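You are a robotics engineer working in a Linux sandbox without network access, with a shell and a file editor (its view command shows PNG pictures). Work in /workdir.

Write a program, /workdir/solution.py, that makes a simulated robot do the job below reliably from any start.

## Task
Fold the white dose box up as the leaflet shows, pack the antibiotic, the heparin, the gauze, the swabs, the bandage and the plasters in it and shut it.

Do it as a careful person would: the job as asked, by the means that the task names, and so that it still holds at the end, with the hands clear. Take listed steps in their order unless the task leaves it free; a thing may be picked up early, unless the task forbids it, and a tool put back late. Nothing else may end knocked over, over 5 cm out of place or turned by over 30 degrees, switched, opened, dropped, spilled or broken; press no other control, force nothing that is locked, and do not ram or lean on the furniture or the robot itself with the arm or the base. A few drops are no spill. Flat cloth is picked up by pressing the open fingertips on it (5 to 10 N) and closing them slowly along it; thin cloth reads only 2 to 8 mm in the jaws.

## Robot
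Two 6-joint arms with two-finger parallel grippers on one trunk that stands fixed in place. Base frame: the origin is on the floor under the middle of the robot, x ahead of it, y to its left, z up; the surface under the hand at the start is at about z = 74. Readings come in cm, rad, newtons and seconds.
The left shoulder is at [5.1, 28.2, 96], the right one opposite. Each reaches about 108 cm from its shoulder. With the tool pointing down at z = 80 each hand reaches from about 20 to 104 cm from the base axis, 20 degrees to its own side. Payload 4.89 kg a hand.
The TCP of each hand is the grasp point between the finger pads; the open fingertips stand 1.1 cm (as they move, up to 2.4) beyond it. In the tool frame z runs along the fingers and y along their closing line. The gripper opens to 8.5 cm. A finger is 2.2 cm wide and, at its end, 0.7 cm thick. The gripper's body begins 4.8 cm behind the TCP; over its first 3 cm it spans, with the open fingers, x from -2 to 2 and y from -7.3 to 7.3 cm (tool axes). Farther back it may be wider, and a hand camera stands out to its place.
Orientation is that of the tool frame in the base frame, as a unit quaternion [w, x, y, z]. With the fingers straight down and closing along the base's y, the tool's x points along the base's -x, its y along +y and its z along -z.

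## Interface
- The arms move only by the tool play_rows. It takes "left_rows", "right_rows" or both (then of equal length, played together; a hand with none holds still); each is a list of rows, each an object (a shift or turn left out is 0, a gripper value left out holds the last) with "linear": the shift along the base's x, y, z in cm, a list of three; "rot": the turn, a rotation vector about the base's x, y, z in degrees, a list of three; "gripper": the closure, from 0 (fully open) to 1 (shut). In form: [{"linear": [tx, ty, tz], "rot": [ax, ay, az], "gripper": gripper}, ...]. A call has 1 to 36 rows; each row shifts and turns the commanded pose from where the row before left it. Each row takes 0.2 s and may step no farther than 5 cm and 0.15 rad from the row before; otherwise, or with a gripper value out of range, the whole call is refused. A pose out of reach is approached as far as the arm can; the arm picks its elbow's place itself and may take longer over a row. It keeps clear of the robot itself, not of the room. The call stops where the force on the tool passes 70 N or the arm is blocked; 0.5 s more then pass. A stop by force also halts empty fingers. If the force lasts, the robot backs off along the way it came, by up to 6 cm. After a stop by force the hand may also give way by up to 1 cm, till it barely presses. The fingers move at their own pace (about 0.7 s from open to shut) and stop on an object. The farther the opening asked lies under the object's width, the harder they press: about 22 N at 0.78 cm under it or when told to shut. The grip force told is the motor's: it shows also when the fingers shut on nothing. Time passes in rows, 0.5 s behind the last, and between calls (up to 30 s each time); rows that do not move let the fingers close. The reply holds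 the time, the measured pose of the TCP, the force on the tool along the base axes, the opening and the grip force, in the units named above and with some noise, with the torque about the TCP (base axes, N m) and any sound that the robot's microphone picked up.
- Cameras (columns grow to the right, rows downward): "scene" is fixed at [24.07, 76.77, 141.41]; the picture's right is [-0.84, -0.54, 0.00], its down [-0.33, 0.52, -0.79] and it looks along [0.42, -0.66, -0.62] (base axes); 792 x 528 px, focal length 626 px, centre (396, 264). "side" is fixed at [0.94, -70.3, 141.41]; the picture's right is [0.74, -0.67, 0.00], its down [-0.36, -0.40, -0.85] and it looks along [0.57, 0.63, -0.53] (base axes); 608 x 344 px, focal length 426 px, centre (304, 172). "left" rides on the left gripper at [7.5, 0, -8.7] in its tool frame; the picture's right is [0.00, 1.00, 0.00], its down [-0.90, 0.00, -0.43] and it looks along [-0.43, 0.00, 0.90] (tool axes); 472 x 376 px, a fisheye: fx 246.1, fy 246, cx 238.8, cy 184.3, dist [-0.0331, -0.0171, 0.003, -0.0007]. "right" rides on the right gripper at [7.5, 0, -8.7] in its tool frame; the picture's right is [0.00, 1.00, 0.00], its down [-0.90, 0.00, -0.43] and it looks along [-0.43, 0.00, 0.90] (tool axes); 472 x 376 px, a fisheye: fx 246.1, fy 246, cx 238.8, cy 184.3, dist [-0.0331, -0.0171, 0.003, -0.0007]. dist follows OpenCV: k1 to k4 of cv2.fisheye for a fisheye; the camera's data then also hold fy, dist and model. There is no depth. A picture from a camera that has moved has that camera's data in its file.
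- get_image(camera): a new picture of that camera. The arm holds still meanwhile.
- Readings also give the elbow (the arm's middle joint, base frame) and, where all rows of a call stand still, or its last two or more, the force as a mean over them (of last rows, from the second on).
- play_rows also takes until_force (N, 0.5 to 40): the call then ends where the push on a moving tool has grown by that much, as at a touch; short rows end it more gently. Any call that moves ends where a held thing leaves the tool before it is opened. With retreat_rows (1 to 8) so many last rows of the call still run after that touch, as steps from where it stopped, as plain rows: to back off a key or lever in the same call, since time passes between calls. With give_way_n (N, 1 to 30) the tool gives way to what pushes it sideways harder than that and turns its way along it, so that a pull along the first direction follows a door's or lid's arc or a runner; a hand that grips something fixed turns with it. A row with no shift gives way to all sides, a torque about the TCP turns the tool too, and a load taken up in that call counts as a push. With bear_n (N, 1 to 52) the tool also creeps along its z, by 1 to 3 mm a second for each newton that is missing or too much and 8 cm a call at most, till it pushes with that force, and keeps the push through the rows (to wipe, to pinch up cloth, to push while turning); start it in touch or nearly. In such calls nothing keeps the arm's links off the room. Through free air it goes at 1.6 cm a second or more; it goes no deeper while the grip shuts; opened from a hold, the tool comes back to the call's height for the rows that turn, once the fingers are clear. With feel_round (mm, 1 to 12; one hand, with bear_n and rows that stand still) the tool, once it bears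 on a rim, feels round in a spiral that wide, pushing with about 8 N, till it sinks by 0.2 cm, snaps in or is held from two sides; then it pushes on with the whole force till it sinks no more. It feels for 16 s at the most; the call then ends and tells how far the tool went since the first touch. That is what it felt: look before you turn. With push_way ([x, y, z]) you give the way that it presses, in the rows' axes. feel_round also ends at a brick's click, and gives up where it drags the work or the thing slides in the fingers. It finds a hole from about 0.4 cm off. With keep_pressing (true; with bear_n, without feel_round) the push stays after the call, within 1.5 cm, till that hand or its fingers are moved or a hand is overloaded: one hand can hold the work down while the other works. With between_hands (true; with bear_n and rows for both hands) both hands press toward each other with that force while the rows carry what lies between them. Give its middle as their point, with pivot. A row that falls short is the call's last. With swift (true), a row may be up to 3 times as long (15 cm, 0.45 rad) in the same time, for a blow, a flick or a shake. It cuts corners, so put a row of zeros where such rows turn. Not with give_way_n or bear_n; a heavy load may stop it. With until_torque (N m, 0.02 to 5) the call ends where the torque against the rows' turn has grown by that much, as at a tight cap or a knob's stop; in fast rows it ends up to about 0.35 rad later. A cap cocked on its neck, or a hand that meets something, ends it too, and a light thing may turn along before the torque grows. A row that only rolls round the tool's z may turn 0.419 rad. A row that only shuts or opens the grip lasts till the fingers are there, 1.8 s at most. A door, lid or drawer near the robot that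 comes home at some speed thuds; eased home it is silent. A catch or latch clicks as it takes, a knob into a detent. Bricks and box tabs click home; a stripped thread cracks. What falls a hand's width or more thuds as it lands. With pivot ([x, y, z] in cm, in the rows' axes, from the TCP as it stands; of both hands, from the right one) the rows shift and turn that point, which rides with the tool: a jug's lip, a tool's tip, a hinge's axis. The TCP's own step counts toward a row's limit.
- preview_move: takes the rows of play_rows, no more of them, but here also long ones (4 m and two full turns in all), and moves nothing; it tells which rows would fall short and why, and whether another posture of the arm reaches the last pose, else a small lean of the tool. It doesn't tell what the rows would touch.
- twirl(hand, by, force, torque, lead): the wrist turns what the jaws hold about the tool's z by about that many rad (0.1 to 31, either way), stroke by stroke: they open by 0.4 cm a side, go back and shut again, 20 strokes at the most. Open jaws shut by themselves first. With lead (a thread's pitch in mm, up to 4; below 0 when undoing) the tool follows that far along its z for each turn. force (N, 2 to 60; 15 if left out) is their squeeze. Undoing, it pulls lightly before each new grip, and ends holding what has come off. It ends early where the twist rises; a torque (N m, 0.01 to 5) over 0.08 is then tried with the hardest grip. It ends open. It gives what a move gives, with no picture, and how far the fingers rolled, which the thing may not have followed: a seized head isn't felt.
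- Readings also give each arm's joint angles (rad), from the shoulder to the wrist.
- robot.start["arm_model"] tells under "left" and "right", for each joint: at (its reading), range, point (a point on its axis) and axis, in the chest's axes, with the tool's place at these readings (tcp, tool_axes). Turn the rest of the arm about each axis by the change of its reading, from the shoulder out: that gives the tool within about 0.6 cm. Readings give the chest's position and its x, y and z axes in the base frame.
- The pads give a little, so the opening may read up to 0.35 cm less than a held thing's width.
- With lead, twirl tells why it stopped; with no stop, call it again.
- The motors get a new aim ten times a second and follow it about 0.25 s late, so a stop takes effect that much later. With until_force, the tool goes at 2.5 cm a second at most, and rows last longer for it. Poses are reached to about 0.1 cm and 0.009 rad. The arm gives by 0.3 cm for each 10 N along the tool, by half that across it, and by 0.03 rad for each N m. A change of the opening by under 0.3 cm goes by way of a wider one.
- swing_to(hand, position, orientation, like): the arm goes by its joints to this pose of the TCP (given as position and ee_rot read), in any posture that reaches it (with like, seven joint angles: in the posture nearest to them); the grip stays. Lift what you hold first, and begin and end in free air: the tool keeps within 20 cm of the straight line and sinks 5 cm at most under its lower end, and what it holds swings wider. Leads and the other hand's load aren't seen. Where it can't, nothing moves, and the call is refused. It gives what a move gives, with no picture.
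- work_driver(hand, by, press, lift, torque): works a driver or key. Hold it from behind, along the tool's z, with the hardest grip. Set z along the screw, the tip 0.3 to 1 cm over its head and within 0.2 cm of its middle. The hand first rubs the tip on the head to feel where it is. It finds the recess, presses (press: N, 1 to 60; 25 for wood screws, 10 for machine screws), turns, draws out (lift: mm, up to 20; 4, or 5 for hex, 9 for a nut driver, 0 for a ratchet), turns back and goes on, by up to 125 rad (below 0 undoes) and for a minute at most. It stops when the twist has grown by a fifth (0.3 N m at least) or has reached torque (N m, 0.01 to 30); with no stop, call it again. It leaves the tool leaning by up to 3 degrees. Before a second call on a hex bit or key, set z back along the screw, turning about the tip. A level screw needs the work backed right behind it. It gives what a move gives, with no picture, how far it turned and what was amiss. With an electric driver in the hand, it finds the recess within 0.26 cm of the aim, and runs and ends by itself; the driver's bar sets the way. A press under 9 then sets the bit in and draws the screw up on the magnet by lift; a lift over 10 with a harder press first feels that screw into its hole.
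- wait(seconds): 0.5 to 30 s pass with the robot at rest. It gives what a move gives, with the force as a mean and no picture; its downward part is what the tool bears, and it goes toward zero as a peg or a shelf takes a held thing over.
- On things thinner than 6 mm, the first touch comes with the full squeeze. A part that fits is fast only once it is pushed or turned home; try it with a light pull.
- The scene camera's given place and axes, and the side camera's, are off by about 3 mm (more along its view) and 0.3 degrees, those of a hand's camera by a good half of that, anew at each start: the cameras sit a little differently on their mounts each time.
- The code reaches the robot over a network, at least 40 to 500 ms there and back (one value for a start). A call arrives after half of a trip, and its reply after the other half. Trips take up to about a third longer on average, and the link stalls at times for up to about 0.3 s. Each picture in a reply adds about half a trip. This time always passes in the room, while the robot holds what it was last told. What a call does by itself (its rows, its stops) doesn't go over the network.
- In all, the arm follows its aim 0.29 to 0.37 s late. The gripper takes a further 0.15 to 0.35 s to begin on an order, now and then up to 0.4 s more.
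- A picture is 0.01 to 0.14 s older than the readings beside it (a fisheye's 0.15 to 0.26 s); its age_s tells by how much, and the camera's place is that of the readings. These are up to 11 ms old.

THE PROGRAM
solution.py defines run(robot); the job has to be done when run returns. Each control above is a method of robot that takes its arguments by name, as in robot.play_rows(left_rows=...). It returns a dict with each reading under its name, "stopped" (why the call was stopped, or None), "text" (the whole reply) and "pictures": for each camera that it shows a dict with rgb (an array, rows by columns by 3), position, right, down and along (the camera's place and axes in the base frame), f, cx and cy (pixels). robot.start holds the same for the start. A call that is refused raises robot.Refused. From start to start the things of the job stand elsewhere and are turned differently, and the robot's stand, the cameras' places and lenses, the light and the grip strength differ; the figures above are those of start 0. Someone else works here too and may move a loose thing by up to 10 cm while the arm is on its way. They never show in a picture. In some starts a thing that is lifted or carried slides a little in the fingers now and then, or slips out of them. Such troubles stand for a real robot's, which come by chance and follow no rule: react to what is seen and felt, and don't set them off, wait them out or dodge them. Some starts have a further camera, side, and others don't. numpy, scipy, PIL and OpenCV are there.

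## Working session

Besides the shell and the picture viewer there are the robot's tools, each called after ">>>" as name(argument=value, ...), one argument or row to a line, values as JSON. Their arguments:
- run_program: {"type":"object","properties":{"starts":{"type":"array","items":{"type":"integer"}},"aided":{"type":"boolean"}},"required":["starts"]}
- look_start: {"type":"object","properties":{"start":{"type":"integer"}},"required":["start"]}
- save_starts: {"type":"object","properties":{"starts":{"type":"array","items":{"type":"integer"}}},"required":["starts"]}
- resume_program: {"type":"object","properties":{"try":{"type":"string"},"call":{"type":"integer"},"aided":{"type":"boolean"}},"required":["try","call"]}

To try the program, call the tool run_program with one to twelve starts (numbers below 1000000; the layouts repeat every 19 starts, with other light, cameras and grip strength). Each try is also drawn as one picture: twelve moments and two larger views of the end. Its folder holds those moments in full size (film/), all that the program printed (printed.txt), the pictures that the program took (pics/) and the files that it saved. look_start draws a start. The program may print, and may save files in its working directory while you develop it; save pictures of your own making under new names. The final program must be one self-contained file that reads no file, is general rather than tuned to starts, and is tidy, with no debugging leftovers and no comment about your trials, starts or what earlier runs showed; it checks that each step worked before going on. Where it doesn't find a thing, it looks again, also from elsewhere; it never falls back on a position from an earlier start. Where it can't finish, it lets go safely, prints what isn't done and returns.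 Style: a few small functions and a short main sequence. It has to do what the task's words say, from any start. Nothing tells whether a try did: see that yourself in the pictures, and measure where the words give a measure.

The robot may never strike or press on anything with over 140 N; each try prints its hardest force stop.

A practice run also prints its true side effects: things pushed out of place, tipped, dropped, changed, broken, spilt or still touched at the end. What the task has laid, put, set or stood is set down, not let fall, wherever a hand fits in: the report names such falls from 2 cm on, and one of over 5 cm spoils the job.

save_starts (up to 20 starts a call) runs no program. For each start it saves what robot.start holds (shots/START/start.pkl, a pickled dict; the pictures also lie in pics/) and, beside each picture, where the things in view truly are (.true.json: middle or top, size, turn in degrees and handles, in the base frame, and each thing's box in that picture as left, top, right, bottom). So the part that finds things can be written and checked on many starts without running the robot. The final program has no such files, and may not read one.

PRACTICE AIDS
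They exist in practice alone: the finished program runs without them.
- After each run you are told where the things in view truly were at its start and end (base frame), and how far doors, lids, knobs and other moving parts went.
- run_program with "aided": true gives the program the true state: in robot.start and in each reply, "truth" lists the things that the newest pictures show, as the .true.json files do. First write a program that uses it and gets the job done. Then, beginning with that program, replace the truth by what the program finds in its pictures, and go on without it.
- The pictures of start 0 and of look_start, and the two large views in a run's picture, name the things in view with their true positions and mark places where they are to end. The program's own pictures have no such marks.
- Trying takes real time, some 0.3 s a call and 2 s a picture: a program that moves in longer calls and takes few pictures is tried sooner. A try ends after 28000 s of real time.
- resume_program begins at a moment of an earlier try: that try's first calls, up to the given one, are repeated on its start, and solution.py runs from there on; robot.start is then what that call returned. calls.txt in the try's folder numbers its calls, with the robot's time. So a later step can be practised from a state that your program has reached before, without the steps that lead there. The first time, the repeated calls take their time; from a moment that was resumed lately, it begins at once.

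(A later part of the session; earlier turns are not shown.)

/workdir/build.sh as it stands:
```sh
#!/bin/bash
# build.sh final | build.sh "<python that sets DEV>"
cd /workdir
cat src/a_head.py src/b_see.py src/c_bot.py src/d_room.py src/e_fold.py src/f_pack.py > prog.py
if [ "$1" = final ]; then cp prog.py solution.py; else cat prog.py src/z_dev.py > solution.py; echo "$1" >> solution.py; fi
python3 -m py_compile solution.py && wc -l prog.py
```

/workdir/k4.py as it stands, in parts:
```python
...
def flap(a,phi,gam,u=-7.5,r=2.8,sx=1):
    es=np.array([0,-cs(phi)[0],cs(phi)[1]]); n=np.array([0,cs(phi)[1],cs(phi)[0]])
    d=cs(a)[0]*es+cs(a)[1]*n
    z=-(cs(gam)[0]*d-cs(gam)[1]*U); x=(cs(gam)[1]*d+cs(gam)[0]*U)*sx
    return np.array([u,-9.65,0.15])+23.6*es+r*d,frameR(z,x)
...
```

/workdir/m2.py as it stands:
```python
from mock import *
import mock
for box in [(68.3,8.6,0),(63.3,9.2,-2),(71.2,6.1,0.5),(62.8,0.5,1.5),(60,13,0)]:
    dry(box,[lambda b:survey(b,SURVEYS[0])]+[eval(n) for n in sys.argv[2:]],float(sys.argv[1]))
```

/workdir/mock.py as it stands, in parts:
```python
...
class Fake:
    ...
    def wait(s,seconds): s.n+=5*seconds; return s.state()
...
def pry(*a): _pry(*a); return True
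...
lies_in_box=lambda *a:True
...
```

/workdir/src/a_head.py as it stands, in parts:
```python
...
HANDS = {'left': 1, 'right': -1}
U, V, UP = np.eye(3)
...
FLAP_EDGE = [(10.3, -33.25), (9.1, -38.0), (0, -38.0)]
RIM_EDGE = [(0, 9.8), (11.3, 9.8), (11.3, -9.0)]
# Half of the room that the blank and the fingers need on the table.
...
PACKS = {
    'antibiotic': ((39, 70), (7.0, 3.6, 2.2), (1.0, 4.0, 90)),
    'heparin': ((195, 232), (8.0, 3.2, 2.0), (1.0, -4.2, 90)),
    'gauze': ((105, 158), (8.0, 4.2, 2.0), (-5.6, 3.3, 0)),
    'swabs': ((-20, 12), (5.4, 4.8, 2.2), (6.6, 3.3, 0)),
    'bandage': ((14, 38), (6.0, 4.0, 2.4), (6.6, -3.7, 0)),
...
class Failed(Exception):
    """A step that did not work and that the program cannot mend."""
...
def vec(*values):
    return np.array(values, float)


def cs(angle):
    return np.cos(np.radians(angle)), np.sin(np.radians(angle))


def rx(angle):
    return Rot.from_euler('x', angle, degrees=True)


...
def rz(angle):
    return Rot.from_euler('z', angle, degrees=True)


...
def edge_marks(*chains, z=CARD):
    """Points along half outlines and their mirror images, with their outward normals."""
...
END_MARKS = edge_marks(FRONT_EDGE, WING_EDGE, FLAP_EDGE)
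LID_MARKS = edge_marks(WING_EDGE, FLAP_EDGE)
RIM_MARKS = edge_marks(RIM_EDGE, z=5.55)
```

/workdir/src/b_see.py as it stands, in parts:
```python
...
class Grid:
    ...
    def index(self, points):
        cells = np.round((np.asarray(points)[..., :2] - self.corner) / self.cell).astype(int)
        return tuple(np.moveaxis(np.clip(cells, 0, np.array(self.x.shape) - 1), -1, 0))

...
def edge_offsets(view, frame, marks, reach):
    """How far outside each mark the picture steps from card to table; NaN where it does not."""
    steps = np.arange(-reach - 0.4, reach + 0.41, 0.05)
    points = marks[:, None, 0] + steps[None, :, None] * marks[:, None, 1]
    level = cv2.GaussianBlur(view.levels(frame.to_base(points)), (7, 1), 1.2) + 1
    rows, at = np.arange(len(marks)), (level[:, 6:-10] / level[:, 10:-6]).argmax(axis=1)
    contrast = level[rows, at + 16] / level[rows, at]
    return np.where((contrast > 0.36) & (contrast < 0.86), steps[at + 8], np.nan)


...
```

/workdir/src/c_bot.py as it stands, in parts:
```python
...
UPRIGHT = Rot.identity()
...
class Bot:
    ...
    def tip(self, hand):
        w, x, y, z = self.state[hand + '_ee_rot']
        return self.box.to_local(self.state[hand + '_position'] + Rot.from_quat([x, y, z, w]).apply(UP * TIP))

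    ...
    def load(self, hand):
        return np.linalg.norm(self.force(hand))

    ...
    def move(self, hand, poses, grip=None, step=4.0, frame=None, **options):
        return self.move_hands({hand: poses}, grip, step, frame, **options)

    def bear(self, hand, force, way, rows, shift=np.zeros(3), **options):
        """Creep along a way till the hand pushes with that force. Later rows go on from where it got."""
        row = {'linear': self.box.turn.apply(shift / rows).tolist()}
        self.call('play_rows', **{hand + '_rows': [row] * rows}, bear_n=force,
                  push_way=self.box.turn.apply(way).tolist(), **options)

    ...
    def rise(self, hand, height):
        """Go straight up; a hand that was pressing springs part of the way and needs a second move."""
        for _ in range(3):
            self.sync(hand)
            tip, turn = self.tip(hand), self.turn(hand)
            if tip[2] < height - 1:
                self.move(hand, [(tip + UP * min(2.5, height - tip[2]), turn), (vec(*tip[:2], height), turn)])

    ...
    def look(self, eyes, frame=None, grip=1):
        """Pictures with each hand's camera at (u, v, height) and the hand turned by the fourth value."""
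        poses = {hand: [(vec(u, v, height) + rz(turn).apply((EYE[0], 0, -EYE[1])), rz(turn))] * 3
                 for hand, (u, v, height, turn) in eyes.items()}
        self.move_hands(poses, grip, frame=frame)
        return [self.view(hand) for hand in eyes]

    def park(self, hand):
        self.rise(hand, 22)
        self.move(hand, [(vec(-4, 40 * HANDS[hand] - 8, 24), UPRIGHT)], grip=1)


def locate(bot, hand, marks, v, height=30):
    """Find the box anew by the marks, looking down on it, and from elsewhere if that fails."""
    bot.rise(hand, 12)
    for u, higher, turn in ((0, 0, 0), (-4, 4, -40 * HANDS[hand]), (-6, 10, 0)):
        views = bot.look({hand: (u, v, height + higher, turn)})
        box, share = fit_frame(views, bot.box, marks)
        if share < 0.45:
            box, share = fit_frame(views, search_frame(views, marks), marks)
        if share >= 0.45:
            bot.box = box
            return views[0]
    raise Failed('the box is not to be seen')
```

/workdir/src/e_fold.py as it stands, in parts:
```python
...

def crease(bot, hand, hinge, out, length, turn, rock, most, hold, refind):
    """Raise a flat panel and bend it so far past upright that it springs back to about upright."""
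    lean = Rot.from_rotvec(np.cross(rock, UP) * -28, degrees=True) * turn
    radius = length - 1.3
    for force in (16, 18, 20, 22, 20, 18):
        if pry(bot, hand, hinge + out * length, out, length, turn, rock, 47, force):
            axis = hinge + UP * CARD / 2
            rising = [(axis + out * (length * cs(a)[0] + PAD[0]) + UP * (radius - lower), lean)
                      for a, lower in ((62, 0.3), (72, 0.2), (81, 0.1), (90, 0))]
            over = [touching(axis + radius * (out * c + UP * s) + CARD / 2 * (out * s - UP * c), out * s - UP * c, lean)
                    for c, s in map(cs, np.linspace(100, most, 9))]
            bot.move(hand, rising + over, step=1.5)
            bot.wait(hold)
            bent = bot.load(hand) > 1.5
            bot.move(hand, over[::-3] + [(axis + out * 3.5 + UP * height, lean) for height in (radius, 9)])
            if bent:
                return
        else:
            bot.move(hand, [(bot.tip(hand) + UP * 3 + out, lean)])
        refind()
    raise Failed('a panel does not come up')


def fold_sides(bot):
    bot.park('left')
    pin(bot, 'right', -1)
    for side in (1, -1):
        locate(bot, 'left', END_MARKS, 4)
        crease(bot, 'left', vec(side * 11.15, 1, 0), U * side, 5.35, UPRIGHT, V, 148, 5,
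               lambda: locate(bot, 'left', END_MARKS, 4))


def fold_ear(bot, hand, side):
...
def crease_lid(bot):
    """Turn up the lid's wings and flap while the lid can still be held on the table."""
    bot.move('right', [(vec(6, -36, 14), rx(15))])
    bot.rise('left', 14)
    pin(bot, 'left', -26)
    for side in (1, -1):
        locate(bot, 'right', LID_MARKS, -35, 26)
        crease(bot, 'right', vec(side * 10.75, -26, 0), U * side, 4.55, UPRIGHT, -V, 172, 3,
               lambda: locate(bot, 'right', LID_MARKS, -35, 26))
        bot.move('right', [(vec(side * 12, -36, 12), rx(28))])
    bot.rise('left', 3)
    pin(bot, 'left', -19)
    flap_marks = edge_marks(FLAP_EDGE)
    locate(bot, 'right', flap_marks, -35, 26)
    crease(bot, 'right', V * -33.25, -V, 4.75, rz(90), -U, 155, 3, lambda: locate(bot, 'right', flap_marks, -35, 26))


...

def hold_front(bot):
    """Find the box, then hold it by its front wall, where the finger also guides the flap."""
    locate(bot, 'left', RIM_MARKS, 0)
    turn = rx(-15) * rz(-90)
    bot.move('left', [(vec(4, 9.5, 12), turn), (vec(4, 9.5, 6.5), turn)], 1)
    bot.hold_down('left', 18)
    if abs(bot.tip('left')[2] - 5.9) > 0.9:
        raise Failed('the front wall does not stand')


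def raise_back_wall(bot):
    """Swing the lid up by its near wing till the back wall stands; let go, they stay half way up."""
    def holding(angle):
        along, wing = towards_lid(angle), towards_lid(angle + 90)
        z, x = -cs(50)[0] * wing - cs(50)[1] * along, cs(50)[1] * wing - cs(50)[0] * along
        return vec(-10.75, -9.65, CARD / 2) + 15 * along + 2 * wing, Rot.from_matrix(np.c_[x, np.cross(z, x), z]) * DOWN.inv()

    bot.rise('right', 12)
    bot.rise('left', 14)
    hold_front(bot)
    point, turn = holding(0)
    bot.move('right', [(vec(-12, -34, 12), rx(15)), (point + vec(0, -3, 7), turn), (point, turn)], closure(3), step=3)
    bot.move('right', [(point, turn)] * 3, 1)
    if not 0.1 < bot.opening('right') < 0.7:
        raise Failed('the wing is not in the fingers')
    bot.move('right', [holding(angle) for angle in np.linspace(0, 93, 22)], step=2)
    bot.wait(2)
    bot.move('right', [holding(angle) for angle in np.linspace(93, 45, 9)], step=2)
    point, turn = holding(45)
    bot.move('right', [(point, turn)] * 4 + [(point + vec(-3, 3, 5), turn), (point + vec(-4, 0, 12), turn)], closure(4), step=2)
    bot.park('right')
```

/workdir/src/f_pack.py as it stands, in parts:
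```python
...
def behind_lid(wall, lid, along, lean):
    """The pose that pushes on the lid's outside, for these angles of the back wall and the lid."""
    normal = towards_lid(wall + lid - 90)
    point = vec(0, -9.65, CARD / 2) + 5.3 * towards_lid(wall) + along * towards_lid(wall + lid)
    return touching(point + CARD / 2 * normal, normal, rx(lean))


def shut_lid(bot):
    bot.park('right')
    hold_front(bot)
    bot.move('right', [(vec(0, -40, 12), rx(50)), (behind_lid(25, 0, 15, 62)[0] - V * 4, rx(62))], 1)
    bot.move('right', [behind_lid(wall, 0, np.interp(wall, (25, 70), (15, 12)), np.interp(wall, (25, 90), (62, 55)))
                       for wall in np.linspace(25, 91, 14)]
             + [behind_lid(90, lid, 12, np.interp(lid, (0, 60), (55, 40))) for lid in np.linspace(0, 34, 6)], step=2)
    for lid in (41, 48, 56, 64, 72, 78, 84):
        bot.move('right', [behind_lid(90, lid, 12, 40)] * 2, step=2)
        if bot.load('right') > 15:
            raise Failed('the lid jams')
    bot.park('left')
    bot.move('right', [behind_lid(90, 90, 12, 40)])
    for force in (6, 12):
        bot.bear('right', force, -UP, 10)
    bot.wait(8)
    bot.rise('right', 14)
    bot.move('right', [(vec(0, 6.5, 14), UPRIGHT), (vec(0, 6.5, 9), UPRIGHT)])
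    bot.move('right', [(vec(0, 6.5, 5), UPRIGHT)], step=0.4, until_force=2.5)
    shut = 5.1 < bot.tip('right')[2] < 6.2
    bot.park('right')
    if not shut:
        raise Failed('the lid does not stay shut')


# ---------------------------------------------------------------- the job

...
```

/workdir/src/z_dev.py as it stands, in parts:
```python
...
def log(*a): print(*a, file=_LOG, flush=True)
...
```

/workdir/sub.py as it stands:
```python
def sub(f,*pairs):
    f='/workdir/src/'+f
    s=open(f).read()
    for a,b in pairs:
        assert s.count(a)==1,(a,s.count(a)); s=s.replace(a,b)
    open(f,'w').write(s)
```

View /workdir/v/a.png

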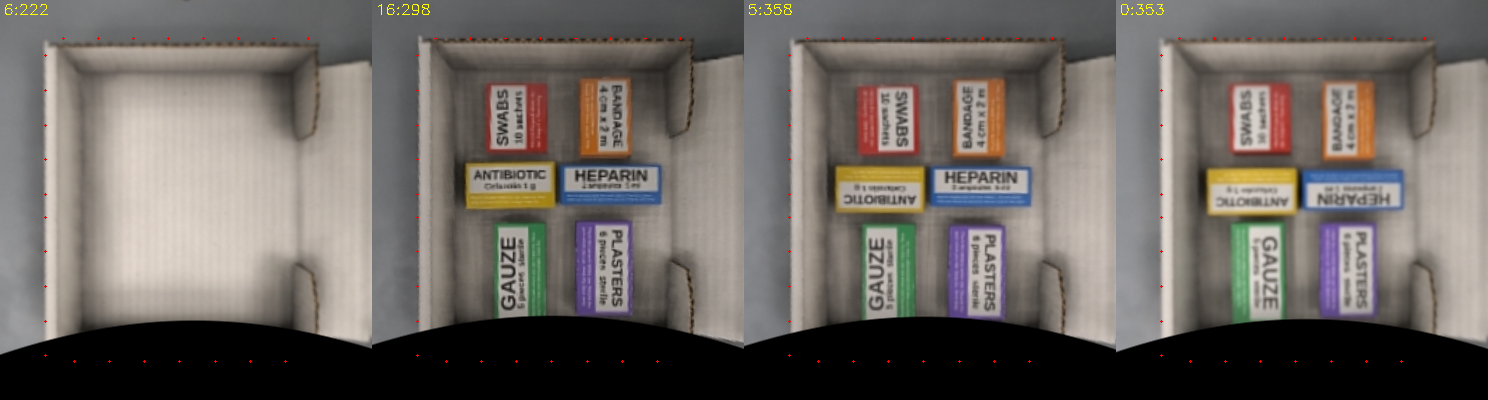

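```bash
cd /workdir && python3 - <<'E'
from sub import sub
sub('a_head.py',("RIM_EDGE = [(0, 9.8), (11.3, 9.8), (11.3, -9.0)]","RIM_EDGE = [(0, 9.8), (11.0, 9.8), (11.0, -9.0)]"))
sub('b_see.py',('''    contrast = level[rows, at + 16] / level[rows, at]
    return np.where((contrast > 0.36) & (contrast < 0.86), steps[at + 8], np.nan)
''','''    near, far = (level[rows, at + beyond] / level[rows, at] for beyond in (11, 16))
    return np.where((far > 0.36) & (np.minimum(near, far) < 0.86), steps[at + 8], np.nan)
'''))
sub('c_bot.py',("((0, 0, 0), (-4, 4, -40 * HANDS[hand]), (-6, 10, 0))","((-5, 0, 0), (-2, 4, -40 * HANDS[hand]), (-9, 10, 0))"))
sub('e_fold.py',
('''    for side in (1, -1):
        locate(bot, 'right', LID_MARKS, -35, 26)
        crease(bot, 'right', vec(side * 10.75, -26, 0), U * side, 4.55, UPRIGHT, -V, 172, 3,
               lambda: locate(bot, 'right', LID_MARKS, -35, 26))
        bot.move('right', [(vec(side * 12, -36, 12), rx(28))])
''','''    marks = LID_MARKS
    for side in (1, -1):
        crease(bot, 'right', vec(side * 10.75, -26, 0), U * side, 4.55, UPRIGHT, -V, 172, 3,
               lambda: locate(bot, 'right', marks, -35, 26))
        bot.move('right', [(vec(side * 12, -36, 12), rx(28))])
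        marks = marks[marks[:, 0, 0] * side < 10.5]
'''),
('''    flap_marks = edge_marks(FLAP_EDGE)
    locate(bot, 'right', flap_marks, -35, 26)
    crease(bot, 'right', V * -33.25, -V, 4.75, rz(90), -U, 155, 3, lambda: locate(bot, 'right', flap_marks, -35, 26))
''','''    crease(bot, 'right', V * -33.25, -V, 4.75, rz(90), -U, 136, 3, lambda: locate(bot, 'right', marks, -35, 26))
'''),
('''        locate(bot, 'left', END_MARKS, 4)
        crease(bot, 'left', vec(side * 11.15''','''        crease(bot, 'left', vec(side * 11.15'''),
('''    for force in (16, 18, 20, 22, 20, 18):
        if pry(''','''    for force in (16, 18, 20, 22, 20, 18):
        find()
        if pry('''),
('''hold, refind):''','''hold, find):'''),
('''        refind()
''',''),
('''def hold_front(bot):
    """Find the box, then hold it by its front wall, where the finger also guides the flap."""
    locate(bot, 'left', RIM_MARKS, 0)
    turn = rx(-15) * rz(-90)
    bot.move('left', [(vec(4, 9.5, 12), turn), (vec(4, 9.5, 6.5), turn)], 1)
''','''def hold_front(bot, u):
    """Find the box, then hold it by its front wall, where the finger also guides the flap."""
    locate(bot, 'left', RIM_MARKS, 2)
    turn = rx(-15) * rz(-90)
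    bot.move('left', [(vec(u, v, z), turn) for v, z in ((14, 16), (13, 7), (9.5, 6.9))], 1)
'''),
('''        z, x = -cs(50)[0] * wing - cs(50)[1] * along, cs(50)[1] * wing - cs(50)[0] * along
''','''        z, x = -cs(56)[0] * wing - cs(56)[1] * along, cs(56)[1] * wing - cs(56)[0] * along
'''),
('''    hold_front(bot)
    point''','''    hold_front(bot, 7)
    point'''),
('''np.linspace(93, 45, 9)], step=2)''','''np.linspace(86, 45, 8)], step=2)'''),
)
s=open('src/f_pack.py').read()
a=s.index('def shut_lid'); b=s.index('# ---------------------------------------------------------------- the job')
s=s[:a]+'''def swing_lid(bot):
    """Push the back wall up and the lid over. False where the lid resists."""
    def rising(walls):
        return [behind_lid(wall, 0, np.interp(wall, (25, 70), (15, 12)), np.interp(wall, (25, 90), (62, 55))) for wall in walls]

    start, turn = rising([10])[0]
    bot.move('right', [(vec(0, -42, 12), rx(50)), (start - V * 7, turn)], 1)
    stages = [(rising(np.linspace(10, 50, 9)), 3), (rising(np.linspace(55, 91, 8)), 8),
              ([behind_lid(90, lid, 12, 55 - lid / 4) for lid in np.linspace(0, 34, 6)], 8)]
    for poses, limit in stages + [([behind_lid(90, lid, 12, 40)] * 2, 15) for lid in (41, 48, 56, 64, 72, 78, 84)]:
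        if bot.move('right', poses, step=2) or bot.load('right') > limit:
            bot.move('right', [(bot.tip('right') + vec(0, -14, 3), bot.turn('right'))], step=2)
            return False
    return True


def is_shut(bot):
    """Whether the packs are hidden and, seen low from behind, the lid does not stand over the front wall."""
    above = locate(bot, 'right', RIM_MARKS, -2)
    low, = bot.look({'right': (0, -20, 22, 70)})
    front = RIM_MARKS[(RIM_MARKS[:, 1, 1] > 0) & (np.abs(RIM_MARKS[:, 0, 0]) > 3)]
    level = np.isfinite(edge_offsets(low, bot.box, front, 0.7)).mean() > 0.6
    return level and not any(lies_in_box(bot, above, name) for name in PACKS)


def shut_lid(bot):
    for _ in range(3):
        bot.park('right')
        hold_front(bot, 4)
        swung = swing_lid(bot)
        bot.park('left')
        if swung:
            bot.move('right', [behind_lid(90, 90, 12, 40)])
            for force in (6, 12):
                bot.bear('right', force, -UP, 10)
            bot.wait(25)
            bot.rise('right', 14)
            bot.wait(10)
            if is_shut(bot):
                bot.park('right')
                return
    raise Failed('the lid does not stay shut')


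'''+s[b:]
open('src/f_pack.py','w').write(s)
E
./build.sh "DEV={'truth':1}"; sed -i 's/^lies_in_box=.*/lies_in_box=lambda *a:"is_shut" not in str(sys._getframe(2))\nedge_offsets=lambda *a:np.zeros(3)/; s/\[0,2,3\]/[0,2,1]/' mock.py; python3 m2.py 6 raise_back_wall shut_lid;  python3 mock.py "[(70,4,0),(60,12,0),(66,0,0)]" 4.5
```

```text
1093 prog.py
failed the front wall does not stand
failed the front wall does not stand
(68.3, 8.6, 0) time 25.200000000000003 calls 10
failed the front wall does not stand
failed the front wall does not stand
(63.3, 9.2, -2) time 25.400000000000002 calls 10
failed the front wall does not stand
failed the front wall does not stand
(71.2, 6.1, 0.5) time 25.200000000000003 calls 10
failed the front wall does not stand
failed the front wall does not stand
(62.8, 0.5, 1.5) time 25.8 calls 10
failed the front wall does not stand
failed the front wall does not stand
(60, 13, 0) time 25.6 calls 10
failed the front wall does not stand
failed the front wall does not stand
(70, 4, 0) time 505.0 calls 219
   rise:395<locate:420<seat_tabs:883  4.1 w3 coup
   seat_tabs:886<fold_front:902<dry:54  3.6 coup pad
   seat_tabs:888<fold_front:902<dry:54  3.6 coup pad
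   rise:395<seat_tabs:891<fold_front:902  3.4 coup pad
   crease:765<crease_lid:922<dry:54  2.6 cam coup
   crease:768<crease_lid:922<dry:54  3.8 cam coup
failed the front wall does not stand
failed the front wall does not stand
(60, 12, 0) time 506.8 calls 219
   rise:395<locate:420<seat_tabs:883  4.1 w3 coup
   seat_tabs:886<fold_front:902<dry:54  3.6 coup pad
   seat_tabs:888<fold_front:902<dry:54  3.6 coup pad
   rise:395<seat_tabs:891<fold_front:902  3.4 coup pad
   crease:765<crease_lid:922<dry:54  2.6 cam coup
   crease:768<crease_lid:922<dry:54  3.8 cam coup
failed the front wall does not stand
failed the front wall does not stand
(66, 0, 0) time 504.8 calls 219
   rise:395<locate:420<seat_tabs:883  4.1 w3 coup
   seat_tabs:886<fold_front:902<dry:54  3.6 coup pad
   seat_tabs:888<fold_front:902<dry:54  3.6 coup pad
   rise:395<seat_tabs:891<fold_front:902  3.4 coup pad
   crease:765<crease_lid:922<dry:54  2.6 cam coup
   crease:768<crease_lid:922<dry:54  3.8 cam coup
```

```bash
cd /workdir && sed -i 's/((14, 16), (13, 7), (9.5, 6.9))/((14, 16), (13, 7), (9.5, 6.6))/' src/e_fold.py && ./build.sh "DEV={'truth':1}" && python3 m2.py 6.5 raise_back_wall shut_lid
```

```text
1093 prog.py
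(68.3, 8.6, 0) time 119.0 calls 37
   raise_back_wall:960<dry:54  6.4 w2 w3
   swing_lid:1020<shut_lid:1043<dry:54  45.5 pad pad LOW 1.4 coup
   swing_lid:1024<shut_lid:1043<dry:54  6.0 pad pad LOW 1.4 coup
(63.3, 9.2, -2) time 119.4 calls 37
   raise_back_wall:960<dry:54  6.0 w2 w3
   swing_lid:1020<shut_lid:1043<dry:54  45.5 pad pad LOW 1.4 coup
   swing_lid:1024<shut_lid:1043<dry:54  6.0 pad pad LOW 1.4 coup
(71.2, 6.1, 0.5) time 119.0 calls 37
   swing_lid:1020<shut_lid:1043<dry:54  45.5 pad pad LOW 1.4 coup
   swing_lid:1024<shut_lid:1043<dry:54  6.0 pad pad LOW 1.4 coup
(62.8, 0.5, 1.5) time 119.4 calls 37
   swing_lid:1020<shut_lid:1043<dry:54  45.5 pad pad LOW 1.4 coup
   swing_lid:1024<shut_lid:1043<dry:54  6.0 pad pad LOW 1.4 coup
(60, 13, 0) time 119.60000000000001 calls 37
   raise_back_wall:960<dry:54  5.8 w2 w3
   swing_lid:1020<shut_lid:1043<dry:54  45.5 pad pad LOW 1.4 coup
   swing_lid:1024<shut_lid:1043<dry:54  6.0 pad pad LOW 1.4 coup
```

```bash
cd /workdir && sed -i 's/rising(\[10\])/rising([14])/; s/np.linspace(10, 50, 9)/np.linspace(14, 50, 8)/' src/f_pack.py && ./build.sh "DEV={}" && cat > S.sh <<'E'
#!/bin/bash
# summary of a run
for d in /workdir/runs/$1_start*; do f=$d/log.txt
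echo "${d##*start}: $(grep -E '^(FAILED|CRASH)' $f | cut -c1-60) pry=$(grep -c 'pry:.*bear[12][0-9]' $f) drag=$(( $(grep -c 'drag_blank.*14 ' $f)/2 )) slide=$(( $(grep -c 'slide:.*bear' $f) )) grips=$(grep -c 'set_down.*stopped' $f) tabs=$(grep -c 'seat_tabs.*bear' $f) reach=$(grep 'out of reach' $f | awk '{print $1 $3}' | tr '\n' ' ') $(python3 - $f <<'P'
import re,sys
w=[];q=[]
for l in open(sys.argv[1]):
    m=re.search(r'fit #(\d+) locate.*q([\d.]+) err\((\S+) (\S+) (\S+)\)',l)
    if m:
        n,s,u,v,y=map(float,m.groups())
        if s<0.5 or max(abs(u),abs(v))>0.35 or abs(y)>0.8: w.append('#%d q%.2f(%.1f %.1f %.1f)'%(n,s,u,v,y))
print('fits:',*w[:5])
P
) $(grep '^END' $f | grep -oE ' (lid|lid flap|back wall):[-0-9]+' | tr -d '\n')"
done
E
chmod +x S.sh; ./S.sh 044
```

```text
1093 prog.py
0: FAILED the lid jams pry=6 drag=3 slide=1 grips=7 tabs=3 reach=#227raise_back_wall:962 #229raise_back_wall:964  fits: #195 q0.34(0.0 0.1 0.1)  lid:7 lid flap:88 back wall:8
16: FAILED the lid does not stay shut pry=6 drag=1 slide=0 grips=7 tabs=4 reach= fits: #158 q0.33(0.1 0.2 -0.2)  lid flap:90 lid:90 back wall:90
5: FAILED the lid does not stay shut pry=6 drag=3 slide=1 grips=8 tabs=5 reach= fits: #207 q0.34(0.2 0.2 -0.2)  lid flap:89 lid:60 back wall:31
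6: FAILED the lid jams pry=6 drag=6 slide=0 grips=7 tabs=4 reach=#215raise_back_wall:962 #217raise_back_wall:964  fits: #184 q0.34(-0.1 0.2 -0.0) #210 q0.59(-0.5 0.1 -0.0) #222 q0.61(-0.5 0.1 0.1) #239 q0.61(-0.5 0.1 0.1) #255 q0.61(-0.5 0.1 0.1)  lid:7 lid flap:89 back wall:8
```

>>> run_program(
  starts=[5,6,1,2,3,4],
  aided=true,
)

```text
start 5: the program ran to its end; ended at 975 s after 443 calls; force stops 0; side effects: none; picture: runs/045_start5/film.png
truly, at the start (base frame, cm): white dose box middle [65.4, 0.4, 74.1], turned -171.0 degrees; antibiotic middle [49.4, 26.1, 75.1], turned -119.0 degrees; white dose box inside top [65.4, 0.3, 74.3], turned -171.0 degrees; heparin middle [68.4, 36.0, 75.0], turned -37.0 degrees; gauze middle [87.4, 14.0, 75.0], turned -25.0 degrees; swabs middle [57.9, -54.1, 75.1], turned -134.0 degrees; bandage middle [55.3, -38.3, 75.2], turned 8.0 degrees; plasters middle [75.6, -52.1, 74.9], turned -142.0 degrees; white dose box lid flap middle [71.1, -34.6, 74.1], turned to 0.0 degrees (shut 90.0, open 0.0); white dose box lid middle [69.2, -23.4, 74.1], turned to 0.0 degrees (shut 90.0, open 0.0); white dose box right front ear middle [49.8, 10.3, 74.1], turned to -0.0 degrees (shut 90.0, open 0.0); white dose box front wall middle [63.4, 12.6, 74.1], turned to -0.0 degrees (shut 90.0, open 0.0); white dose box wall top middle [62.9, 15.6, 74.1], turned to -0.0 degrees (shut 90.0, open 0.0); white dose box right lid wing middle [56.7, -25.8, 74.1], turned to 0.0 degrees (shut 90.0, open 0.0); white dose box inner wall middle [62.5, 18.5, 74.1], turned to -0.0 degrees (shut 90.0, open 0.0); white dose box right side middle [51.7, -1.8, 74.1], turned to 0.0 degrees (shut 90.0, open 0.0)
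truly, at the end (base frame, cm): white dose box middle [63.5, 0.4, 74.1], turned -179.0 degrees; antibiotic middle [64.5, 4.3, 75.4], turned 91.0 degrees; white dose box inside top [63.5, 0.2, 74.3], turned -179.0 degrees; heparin middle [64.7, -3.6, 75.3], turned -89.0 degrees; gauze middle [57.6, 3.6, 75.3], turned 1.0 degrees; swabs middle [69.9, 3.6, 75.4], turned -179.0 degrees; bandage middle [69.9, -3.0, 75.5], turned 1.0 degrees; plasters middle [58.0, -3.5, 75.2], turned -179.0 degrees; white dose box back wall middle [63.7, -9.4, 76.8], turned to 87.8 degrees (shut 90.0, open 0.0); white dose box left back ear middle [71.9, -8.8, 76.8], turned to 89.5 degrees (shut 90.0, open 0.0); white dose box lid middle [63.5, -0.3, 79.1], turned to 94.3 degrees (shut 90.0, open 0.0); white dose box right back ear middle [55.4, -9.1, 76.8], turned to 89.5 degrees (shut 90.0, open 0.0); white dose box left lid wing middle [73.9, 0.2, 77.0], turned to 99.0 degrees (shut 90.0, open 0.0); white dose box left side middle [74.6, 0.6, 76.8], turned to 90.3 degrees (shut 90.0, open 0.0); white dose box right lid wing middle [52.8, -0.3, 77.0], turned to 89.4 degrees (shut 90.0, open 0.0); white dose box right side middle [52.3, 0.2, 76.8], turned to 89.6 degrees (shut 90.0, open 0.0)
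truly, parts that move: white dose box lid flap turns from 90 (shut) to 0 (open) degrees: 0 at the start, 0 to 139.3 on the way, 85.5 at the end; white dose box lid turns from 90 (shut) to 0 (open) degrees: 0 at the start, -1 to 94.3 on the way, 94.3 at the end; white dose box right front ear turns from 90 (shut) to 0 (open) degrees: -0 at the start, -9.3 to 162 on the way, 89.6 at the end; white dose box front wall turns from 90 (shut) to 0 (open) degrees: -0 at the start, -0.1 to 90.6 on the way, 89.6 at the end; white dose box wall top turns from 90 (shut) to 0 (open) degrees: -0 at the start, -0 to 82.3 on the way, 79.5 at the end; white dose box right lid wing turns from 90 (shut) to 0 (open) degrees: 0 at the start, 0 to 167.7 on the way, 89.4 at the end; white dose box inner wall turns from 90 (shut) to 0 (open) degrees: -0 at the start, -0 to 123.1 on the way, 99.6 at the end; white dose box right side turns from 90 (shut) to 0 (open) degrees: 0 at the start, 0 to 139.2 on the way, 89.6 at the end
Stopped: the lid does not stay shut. Not done: shut the lid.

start 6: the program ran to its end; ended at 813 s after 389 calls; force stops 0; side effects: none; picture: runs/045_start6/film.png
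truly, at the start (base frame, cm): white dose box middle [66.0, 8.3, 74.1], turned -169.0 degrees; antibiotic middle [78.4, 40.9, 75.1], turned 67.0 degrees; white dose box inside top [66.1, 8.1, 74.3], turned -169.0 degrees; heparin middle [85.5, 51.2, 75.0], turned -3.0 degrees; gauze middle [62.2, 40.7, 75.0], turned 143.0 degrees; swabs middle [57.5, -30.9, 75.1], turned -11.0 degrees; bandage middle [86.9, -30.9, 75.2], turned 95.0 degrees; plasters middle [64.2, -43.0, 74.9], turned -99.0 degrees; white dose box lid middle [70.7, -15.4, 74.1], turned to 0.0 degrees (shut 90.0, open 0.0); white dose box right lid wing middle [58.2, -18.2, 74.1], turned to 0.0 degrees (shut 90.0, open 0.0); white dose box lid flap middle [72.9, -26.6, 74.1], turned to 0.0 degrees (shut 90.0, open 0.0); white dose box back wall middle [68.4, -3.8, 74.1], turned to -0.0 degrees (shut 90.0, open 0.0); white dose box right back ear middle [54.8, -6.4, 74.1], turned to 0.0 degrees (shut 90.0, open 0.0); white dose box right front ear middle [50.1, 17.6, 74.1], turned to -0.0 degrees (shut 90.0, open 0.0); white dose box inner wall middle [62.5, 26.2, 74.1], turned to -0.0 degrees (shut 90.0, open 0.0); white dose box wall top middle [63.1, 23.3, 74.1], turned to -0.0 degrees (shut 90.0, open 0.0)
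truly, at the end (base frame, cm): white dose box middle [68.9, 9.2, 74.1], turned 180.0 degrees; antibiotic middle [69.7, 13.3, 75.4], turned -90.0 degrees; white dose box inside top [68.9, 9.0, 74.3], turned 180.0 degrees; heparin middle [69.5, 5.0, 75.3], turned -90.0 degrees; gauze middle [63.3, 12.5, 75.3], turned -180.0 degrees; swabs middle [75.2, 12.6, 75.4], turned 0.0 degrees; bandage middle [75.3, 5.7, 75.5], turned -180.0 degrees; plasters middle [63.0, 5.5, 75.2], turned 180.0 degrees; white dose box back wall middle [68.9, -0.6, 76.8], turned to 87.8 degrees (shut 90.0, open 0.0); white dose box left back ear middle [77.0, -0.1, 76.7], turned to 89.5 degrees (shut 90.0, open 0.0); white dose box lid middle [68.9, 8.5, 79.1], turned to 94.3 degrees (shut 90.0, open 0.0); white dose box right back ear middle [60.6, -0.1, 76.8], turned to 89.5 degrees (shut 90.0, open 0.0); white dose box left lid wing middle [79.3, 8.8, 77.0], turned to 98.6 degrees (shut 90.0, open 0.0); white dose box left side middle [80.0, 9.2, 76.8], turned to 91.0 degrees (shut 90.0, open 0.0); white dose box right lid wing middle [58.1, 8.8, 77.0], turned to 89.0 degrees (shut 90.0, open 0.0); white dose box right side middle [57.7, 9.2, 76.8], turned to 89.6 degrees (shut 90.0, open 0.0)
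truly, parts that move: white dose box lid turns from 90 (shut) to 0 (open) degrees: 0 at the start, -1.2 to 94.3 on the way, 94.3 at the end; white dose box right lid wing turns from 90 (shut) to 0 (open) degrees: 0 at the start, 0 to 167.8 on the way, 89 at the end; white dose box lid flap turns from 90 (shut) to 0 (open) degrees: 0 at the start, 0 to 136.2 on the way, 85.5 at the end; white dose box back wall turns from 90 (shut) to 0 (open) degrees: -0 at the start, -0.2 to 90.3 on the way, 87.8 at the end; white dose box right back ear turns from 90 (shut) to 0 (open) degrees: 0 at the start, -10 to 162.9 on the way, 89.5 at the end; white dose box right front ear turns from 90 (shut) to 0 (open) degrees: -0 at the start, -10 to 162 on the way, 89.6 at the end; white dose box inner wall turns from 90 (shut) to 0 (open) degrees: -0 at the start, -0 to 123.5 on the way, 100.4 at the end; white dose box wall top turns from 90 (shut) to 0 (open) degrees: -0 at the start, -0 to 81 on the way, 78.7 at the end
Stopped: the lid does not stay shut. Not done: shut the lid.

start 1: the program ran to its end; ended at 853 s after 371 calls; force stops 0; side effects: none; picture: runs/045_start1/film.png
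truly, at the start (base frame, cm): white dose box middle [55.3, 5.8, 74.1], turned -180.0 degrees; antibiotic middle [45.9, 40.7, 75.1], turned -30.0 degrees; white dose box inside top [55.3, 5.6, 74.3], turned -180.0 degrees; heparin middle [62.2, 35.3, 75.0], turned -82.0 degrees; gauze middle [83.0, 32.9, 75.0], turned 117.0 degrees; swabs middle [86.0, -28.3, 75.1], turned -157.0 degrees; bandage middle [55.9, -40.1, 75.2], turned -171.0 degrees; plasters middle [77.2, -42.1, 74.9], turned 83.0 degrees; white dose box inner wall middle [55.2, 24.1, 74.1], turned to -0.0 degrees (shut 90.0, open 0.0); white dose box wall top middle [55.2, 21.1, 74.1], turned to -0.0 degrees (shut 90.0, open 0.0); white dose box front wall middle [55.3, 18.1, 74.1], turned to -0.0 degrees (shut 90.0, open 0.0); white dose box right front ear middle [41.5, 18.0, 74.1], turned to -0.0 degrees (shut 90.0, open 0.0); white dose box left lid wing middle [68.3, -18.6, 74.1], turned to 0.0 degrees (shut 90.0, open 0.0); white dose box lid flap middle [55.5, -29.7, 74.1], turned to 0.0 degrees (shut 90.0, open 0.0); white dose box left front ear middle [69.1, 18.1, 74.1], turned to -0.0 degrees (shut 90.0, open 0.0); white dose box lid middle [55.5, -18.3, 74.1], turned to 0.0 degrees (shut 90.0, open 0.0)
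truly, at the end (base frame, cm): white dose box middle [55.0, 6.9, 74.1], turned 180.0 degrees; antibiotic middle [56.2, 10.9, 75.4], turned -90.0 degrees; white dose box inside top [55.0, 6.7, 74.3], turned 180.0 degrees; heparin middle [55.9, 2.8, 75.3], turned -91.0 degrees; gauze middle [49.4, 10.3, 75.3], turned 180.0 degrees; swabs middle [61.7, 10.1, 75.4], turned 180.0 degrees; bandage middle [61.4, 3.1, 75.5], turned 179.0 degrees; plasters middle [49.6, 3.3, 75.2], turned 0.0 degrees; white dose box back wall middle [55.0, -2.9, 76.8], turned to 87.7 degrees (shut 90.0, open 0.0); white dose box left back ear middle [63.1, -2.5, 76.7], turned to 89.5 degrees (shut 90.0, open 0.0); white dose box lid middle [55.0, 6.2, 79.2], turned to 93.6 degrees (shut 90.0, open 0.0); white dose box right back ear middle [46.8, -2.4, 76.8], turned to 89.5 degrees (shut 90.0, open 0.0); white dose box left lid wing middle [65.4, 6.4, 77.2], turned to 99.6 degrees (shut 90.0, open 0.0); white dose box left side middle [66.1, 6.8, 76.8], turned to 91.1 degrees (shut 90.0, open 0.0); white dose box right lid wing middle [44.3, 6.6, 77.1], turned to 89.8 degrees (shut 90.0, open 0.0); white dose box right side middle [43.9, 7.0, 76.8], turned to 90.2 degrees (shut 90.0, open 0.0)
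truly, parts that move: white dose box inner wall turns from 90 (shut) to 0 (open) degrees: -0 at the start, -0 to 123 on the way, 102 at the end; white dose box wall top turns from 90 (shut) to 0 (open) degrees: -0 at the start, -0 to 80.4 on the way, 77 at the end; white dose box front wall turns from 90 (shut) to 0 (open) degrees: -0 at the start, -0.1 to 91.2 on the way, 89.6 at the end; white dose box right front ear turns from 90 (shut) to 0 (open) degrees: -0 at the start, -10.4 to 160.8 on the way, 89.6 at the end; white dose box left lid wing turns from 90 (shut) to 0 (open) degrees: 0 at the start, 0 to 172 on the way, 99.6 at the end; white dose box lid flap turns from 90 (shut) to 0 (open) degrees: 0 at the start, 0 to 136 on the way, 86.3 at the end; white dose box left front ear turns from 90 (shut) to 0 (open) degrees: -0 at the start, -22.4 to 162.1 on the way, 89.6 at the end; white dose box lid turns from 90 (shut) to 0 (open) degrees: 0 at the start, -1 to 93.6 on the way, 93.6 at the end
Stopped: the lid does not stay shut. Not done: shut the lid.

start 2: the program ran to its end; ended at 765 s after 386 calls; force stops 0; side effects: dose plasters broken; picture: runs/045_start2/film.png
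truly, at the start (base frame, cm): white dose box middle [70.5, 3.4, 74.1], turned 161.0 degrees; antibiotic middle [64.9, 32.0, 75.1], turned -71.0 degrees; white dose box inside top [70.4, 3.2, 74.3], turned 161.0 degrees; heparin middle [79.2, 34.7, 75.0], turned 10.0 degrees; gauze middle [83.3, 26.5, 75.0], turned 154.0 degrees; swabs middle [71.4, -39.5, 75.1], turned -175.0 degrees; bandage middle [71.1, -56.7, 75.2], turned -53.0 degrees; plasters middle [90.5, -37.1, 74.9], turned 123.0 degrees; white dose box lid flap middle [58.7, -30.1, 74.1], turned to 0.0 degrees (shut 90.0, open 0.0); white dose box lid middle [62.5, -19.4, 74.1], turned to 0.0 degrees (shut 90.0, open 0.0); white dose box right lid wing middle [50.3, -15.5, 74.1], turned to 0.0 degrees (shut 90.0, open 0.0); white dose box right front ear middle [61.6, 19.5, 74.1], turned to -0.0 degrees (shut 90.0, open 0.0); white dose box right side middle [57.5, 8.0, 74.1], turned to 0.0 degrees (shut 90.0, open 0.0); white dose box left lid wing middle [74.4, -24.0, 74.1], turned to 0.0 degrees (shut 90.0, open 0.0); white dose box back wall middle [66.4, -8.3, 74.1], turned to -0.0 degrees (shut 90.0, open 0.0); white dose box right back ear middle [53.4, -3.6, 74.1], turned to 0.0 degrees (shut 90.0, open 0.0)
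truly, at the end (base frame, cm): white dose box middle [69.5, 2.6, 74.1], turned 178.0 degrees; antibiotic middle [70.6, 6.8, 75.4], turned -91.0 degrees; white dose box inside top [69.5, 2.5, 74.3], turned 178.0 degrees; heparin middle [70.3, -1.6, 75.3], turned -92.0 degrees; gauze middle [64.1, 6.0, 75.3], turned 178.0 degrees; swabs middle [76.0, 5.9, 75.4], turned 178.0 degrees; bandage middle [75.8, -1.2, 75.5], turned -2.0 degrees; plasters middle [63.7, -0.7, 75.2], turned 179.0 degrees; white dose box lid flap middle [68.7, -26.5, 88.5], turned to 77.7 degrees (shut 90.0, open 0.0); white dose box lid middle [68.9, -19.4, 81.7], turned to -0.7 degrees (shut 90.0, open 0.0); white dose box left lid wing middle [79.3, -18.9, 83.6], turned to 99.2 degrees (shut 90.0, open 0.0); white dose box right lid wing middle [58.2, -18.3, 83.6], turned to 88.9 degrees (shut 90.0, open 0.0); white dose box wall top middle [69.8, 12.0, 79.5], turned to 77.8 degrees (shut 90.0, open 0.0); white dose box front wall middle [69.8, 12.3, 76.8], turned to 89.6 degrees (shut 90.0, open 0.0); white dose box right front ear middle [61.6, 12.2, 76.8], turned to 89.6 degrees (shut 90.0, open 0.0); white dose box inner wall middle [69.8, 11.6, 77.0], turned to 101.3 degrees (shut 90.0, open 0.0)
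truly, parts that move: white dose box lid flap turns from 90 (shut) to 0 (open) degrees: 0 at the start, 0 to 137.1 on the way, 77.7 at the end; white dose box lid turns from 90 (shut) to 0 (open) degrees: 0 at the start, -1.2 to 5.4 on the way, -0.7 at the end; white dose box right lid wing turns from 90 (shut) to 0 (open) degrees: 0 at the start, 0 to 169.5 on the way, 88.9 at the end; white dose box right front ear turns from 90 (shut) to 0 (open) degrees: -0 at the start, -7.8 to 161.4 on the way, 89.6 at the end; white dose box right side turns from 90 (shut) to 0 (open) degrees: 0 at the start, 0 to 138.4 on the way, 90 at the end; white dose box left lid wing turns from 90 (shut) to 0 (open) degrees: 0 at the start, 0 to 172 on the way, 99.2 at the end; white dose box back wall turns from 90 (shut) to 0 (open) degrees: -0 at the start, -0.2 to 31.8 on the way, 31.8 at the end; white dose box right back ear turns from 90 (shut) to 0 (open) degrees: 0 at the start, -7.7 to 161.4 on the way, 88.7 at the end
Stopped: the lid does not stay shut. Not done: shut the lid.

start 3: the program ran to its end; ended at 819 s after 396 calls; force stops 0; side effects: dose gauze broken; picture: runs/045_start3/film.png
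truly, at the start (base frame, cm): white dose box middle [73.6, 0.2, 74.1], turned -161.0 degrees; antibiotic middle [62.8, 35.3, 75.1], turned -42.0 degrees; white dose box inside top [73.6, 0.1, 74.3], turned -161.0 degrees; heparin middle [68.1, 45.8, 75.0], turned 53.0 degrees; gauze middle [98.7, 27.5, 75.0], turned -80.0 degrees; swabs middle [62.2, -50.0, 75.1], turned 105.0 degrees; bandage middle [70.8, -40.8, 75.2], turned -4.0 degrees; plasters middle [81.0, -45.1, 74.9], turned 108.0 degrees; white dose box inner wall middle [67.7, 17.5, 74.1], turned to -0.0 degrees (shut 90.0, open 0.0); white dose box wall top middle [68.6, 14.7, 74.1], turned to -0.0 degrees (shut 90.0, open 0.0); white dose box front wall middle [69.6, 11.9, 74.1], turned to -0.0 degrees (shut 90.0, open 0.0); white dose box right lid wing middle [69.3, -27.1, 74.1], turned to 0.0 degrees (shut 90.0, open 0.0); white dose box left front ear middle [82.7, 16.3, 74.1], turned to -0.0 degrees (shut 90.0, open 0.0); white dose box right back ear middle [64.5, -15.8, 74.1], turned to 0.0 degrees (shut 90.0, open 0.0); white dose box right front ear middle [56.6, 7.4, 74.1], turned to -0.0 degrees (shut 90.0, open 0.0); white dose box right side middle [60.5, -4.2, 74.1], turned to 0.0 degrees (shut 90.0, open 0.0)
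truly, at the end (base frame, cm): white dose box middle [70.4, 4.5, 74.1], turned -179.0 degrees; antibiotic middle [71.2, 8.4, 75.4], turned -88.0 degrees; white dose box inside top [70.4, 4.3, 74.3], turned -179.0 degrees; heparin middle [71.5, 0.5, 75.3], turned -89.0 degrees; gauze middle [64.9, 7.7, 75.3], turned 1.0 degrees; swabs middle [76.7, 7.9, 75.4], turned -179.0 degrees; bandage middle [76.9, 1.1, 75.5], turned 1.0 degrees; plasters middle [64.9, 0.6, 75.2], turned -179.0 degrees; white dose box back wall middle [70.6, -5.2, 76.8], turned to 89.7 degrees (shut 90.0, open 0.0); white dose box left back ear middle [78.8, -4.6, 76.8], turned to 89.6 degrees (shut 90.0, open 0.0); white dose box lid middle [70.4, 4.0, 79.1], turned to 92.4 degrees (shut 90.0, open 0.0); white dose box right back ear middle [62.4, -5.0, 76.8], turned to 89.6 degrees (shut 90.0, open 0.0); white dose box left lid wing middle [80.8, 4.5, 77.0], turned to 98.9 degrees (shut 90.0, open 0.0); white dose box left side middle [81.5, 4.8, 76.8], turned to 90.3 degrees (shut 90.0, open 0.0); white dose box right lid wing middle [59.7, 4.0, 77.0], turned to 89.8 degrees (shut 90.0, open 0.0); white dose box right side middle [59.2, 4.2, 76.8], turned to 89.5 degrees (shut 90.0, open 0.0)
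truly, parts that move: white dose box inner wall turns from 90 (shut) to 0 (open) degrees: -0 at the start, -0 to 123.9 on the way, 102.1 at the end; white dose box wall top turns from 90 (shut) to 0 (open) degrees: -0 at the start, -0 to 80.2 on the way, 76.9 at the end; white dose box front wall turns from 90 (shut) to 0 (open) degrees: -0 at the start, -0.1 to 90.6 on the way, 89.6 at the end; white dose box right lid wing turns from 90 (shut) to 0 (open) degrees: 0 at the start, 0 to 167.7 on the way, 89.8 at the end; white dose box left front ear turns from 90 (shut) to 0 (open) degrees: -0 at the start, -19 to 165.8 on the way, 89.6 at the end; white dose box right back ear turns from 90 (shut) to 0 (open) degrees: 0 at the start, -7.3 to 162.4 on the way, 89.6 at the end; white dose box right front ear turns from 90 (shut) to 0 (open) degrees: -0 at the start, -7.4 to 162.7 on the way, 89.6 at the end; white dose box right side turns from 90 (shut) to 0 (open) degrees: 0 at the start, 0 to 138.2 on the way, 89.5 at the end
Stopped: the lid does not stay shut. Not done: shut the lid.

start 4: the program ran to its end; ended at 104 s after 68 calls; force stops 0; side effects: dose antibiotic on the floor; dose antibiotic was dropped, not set down; antibiotic was let fall 71 cm into its place; picture: runs/045_start4/film.png
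truly, at the start (base frame, cm): white dose box middle [70.7, 14.8, 74.1], turned 171.0 degrees; antibiotic middle [94.3, 38.4, 75.1], turned 157.0 degrees; white dose box inside top [70.7, 14.6, 74.3], turned 171.0 degrees; heparin middle [57.8, 39.6, 75.0], turned 60.0 degrees; gauze middle [79.2, 48.3, 75.0], turned -103.0 degrees; swabs middle [66.9, -32.9, 75.1], turned -126.0 degrees; bandage middle [52.5, -35.7, 75.2], turned -101.0 degrees; plasters middle [78.6, -41.7, 74.9], turned 116.0 degrees; white dose box right front ear middle [59.1, 29.1, 74.1], turned to -0.0 degrees (shut 90.0, open 0.0); white dose box front wall middle [72.8, 26.9, 74.1], turned to -0.0 degrees (shut 90.0, open 0.0); white dose box wall top middle [73.2, 29.9, 74.1], turned to -0.0 degrees (shut 90.0, open 0.0); white dose box inner wall middle [73.7, 32.8, 74.1], turned to -0.0 degrees (shut 90.0, open 0.0); white dose box right lid wing middle [54.1, -7.3, 74.1], turned to 0.0 degrees (shut 90.0, open 0.0); white dose box right side middle [57.1, 17.0, 74.1], turned to 0.0 degrees (shut 90.0, open 0.0); white dose box lid flap middle [65.0, -20.2, 74.1], turned to 0.0 degrees (shut 90.0, open 0.0); white dose box lid middle [66.8, -9.0, 74.1], turned to 0.0 degrees (shut 90.0, open 0.0)
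truly, at the end (base frame, cm): white dose box middle [70.7, 14.8, 74.1], turned 171.0 degrees; antibiotic middle [59.6, 82.4, 1.1], turned 153.0 degrees; white dose box inside top [70.7, 14.6, 74.3], turned 171.0 degrees; heparin middle [57.8, 39.6, 75.0], turned 60.0 degrees; gauze middle [79.2, 48.3, 75.0], turned -103.0 degrees; swabs middle [64.0, -41.5, 75.1], turned -126.0 degrees; bandage middle [52.5, -35.7, 75.2], turned -101.0 degrees; plasters middle [78.6, -41.7, 74.9], turned 116.0 degrees; white dose box inner wall middle [73.7, 32.8, 74.1], turned to -0.0 degrees (shut 90.0, open 0.0); white dose box wall top middle [73.2, 29.9, 74.1], turned to -0.0 degrees (shut 90.0, open 0.0); white dose box left front ear middle [86.4, 24.6, 74.1], turned to -0.0 degrees (shut 90.0, open 0.0); white dose box front wall middle [72.8, 26.9, 74.1], turned to -0.0 degrees (shut 90.0, open 0.0); white dose box right front ear middle [59.1, 29.1, 74.1], turned to -0.0 degrees (shut 90.0, open 0.0); white dose box lid flap middle [65.0, -20.2, 74.1], turned to 0.0 degrees (shut 90.0, open 0.0); white dose box left side middle [84.4, 12.5, 74.1], turned to 0.0 degrees (shut 90.0, open 0.0); white dose box left lid wing middle [79.4, -11.5, 74.1], turned to 0.0 degrees (shut 90.0, open 0.0)
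truly, parts that move: white dose box right front ear turns from 90 (shut) to 0 (open) degrees: -0 at the start, -0 to -0 on the way, -0 at the end; white dose box front wall turns from 90 (shut) to 0 (open) degrees: -0 at the start, -0 to -0 on the way, -0 at the end; white dose box wall top turns from 90 (shut) to 0 (open) degrees: -0 at the start, -0 to -0 on the way, -0 at the end; white dose box inner wall turns from 90 (shut) to 0 (open) degrees: -0 at the start, -0 to -0 on the way, -0 at the end; white dose box right lid wing turns from 90 (shut) to 0 (open) degrees: 0 at the start, 0 to 0 on the way, 0 at the end; white dose box right side turns from 90 (shut) to 0 (open) degrees: 0 at the start, 0 to 0 on the way, 0 at the end; white dose box lid flap turns from 90 (shut) to 0 (open) degrees: 0 at the start, 0 to 0 on the way, 0 at the end; white dose box lid turns from 90 (shut) to 0 (open) degrees: 0 at the start, 0 to 0 on the way, 0 at the end
Stopped: not to be seen: antibiotic. Not done: make room; fold the sides up; fold the front ears in; fold the front wall and roll it in; fold the back ears in; crease the wings and the flap; fold the back wall up; pack the box; shut the lid.
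```

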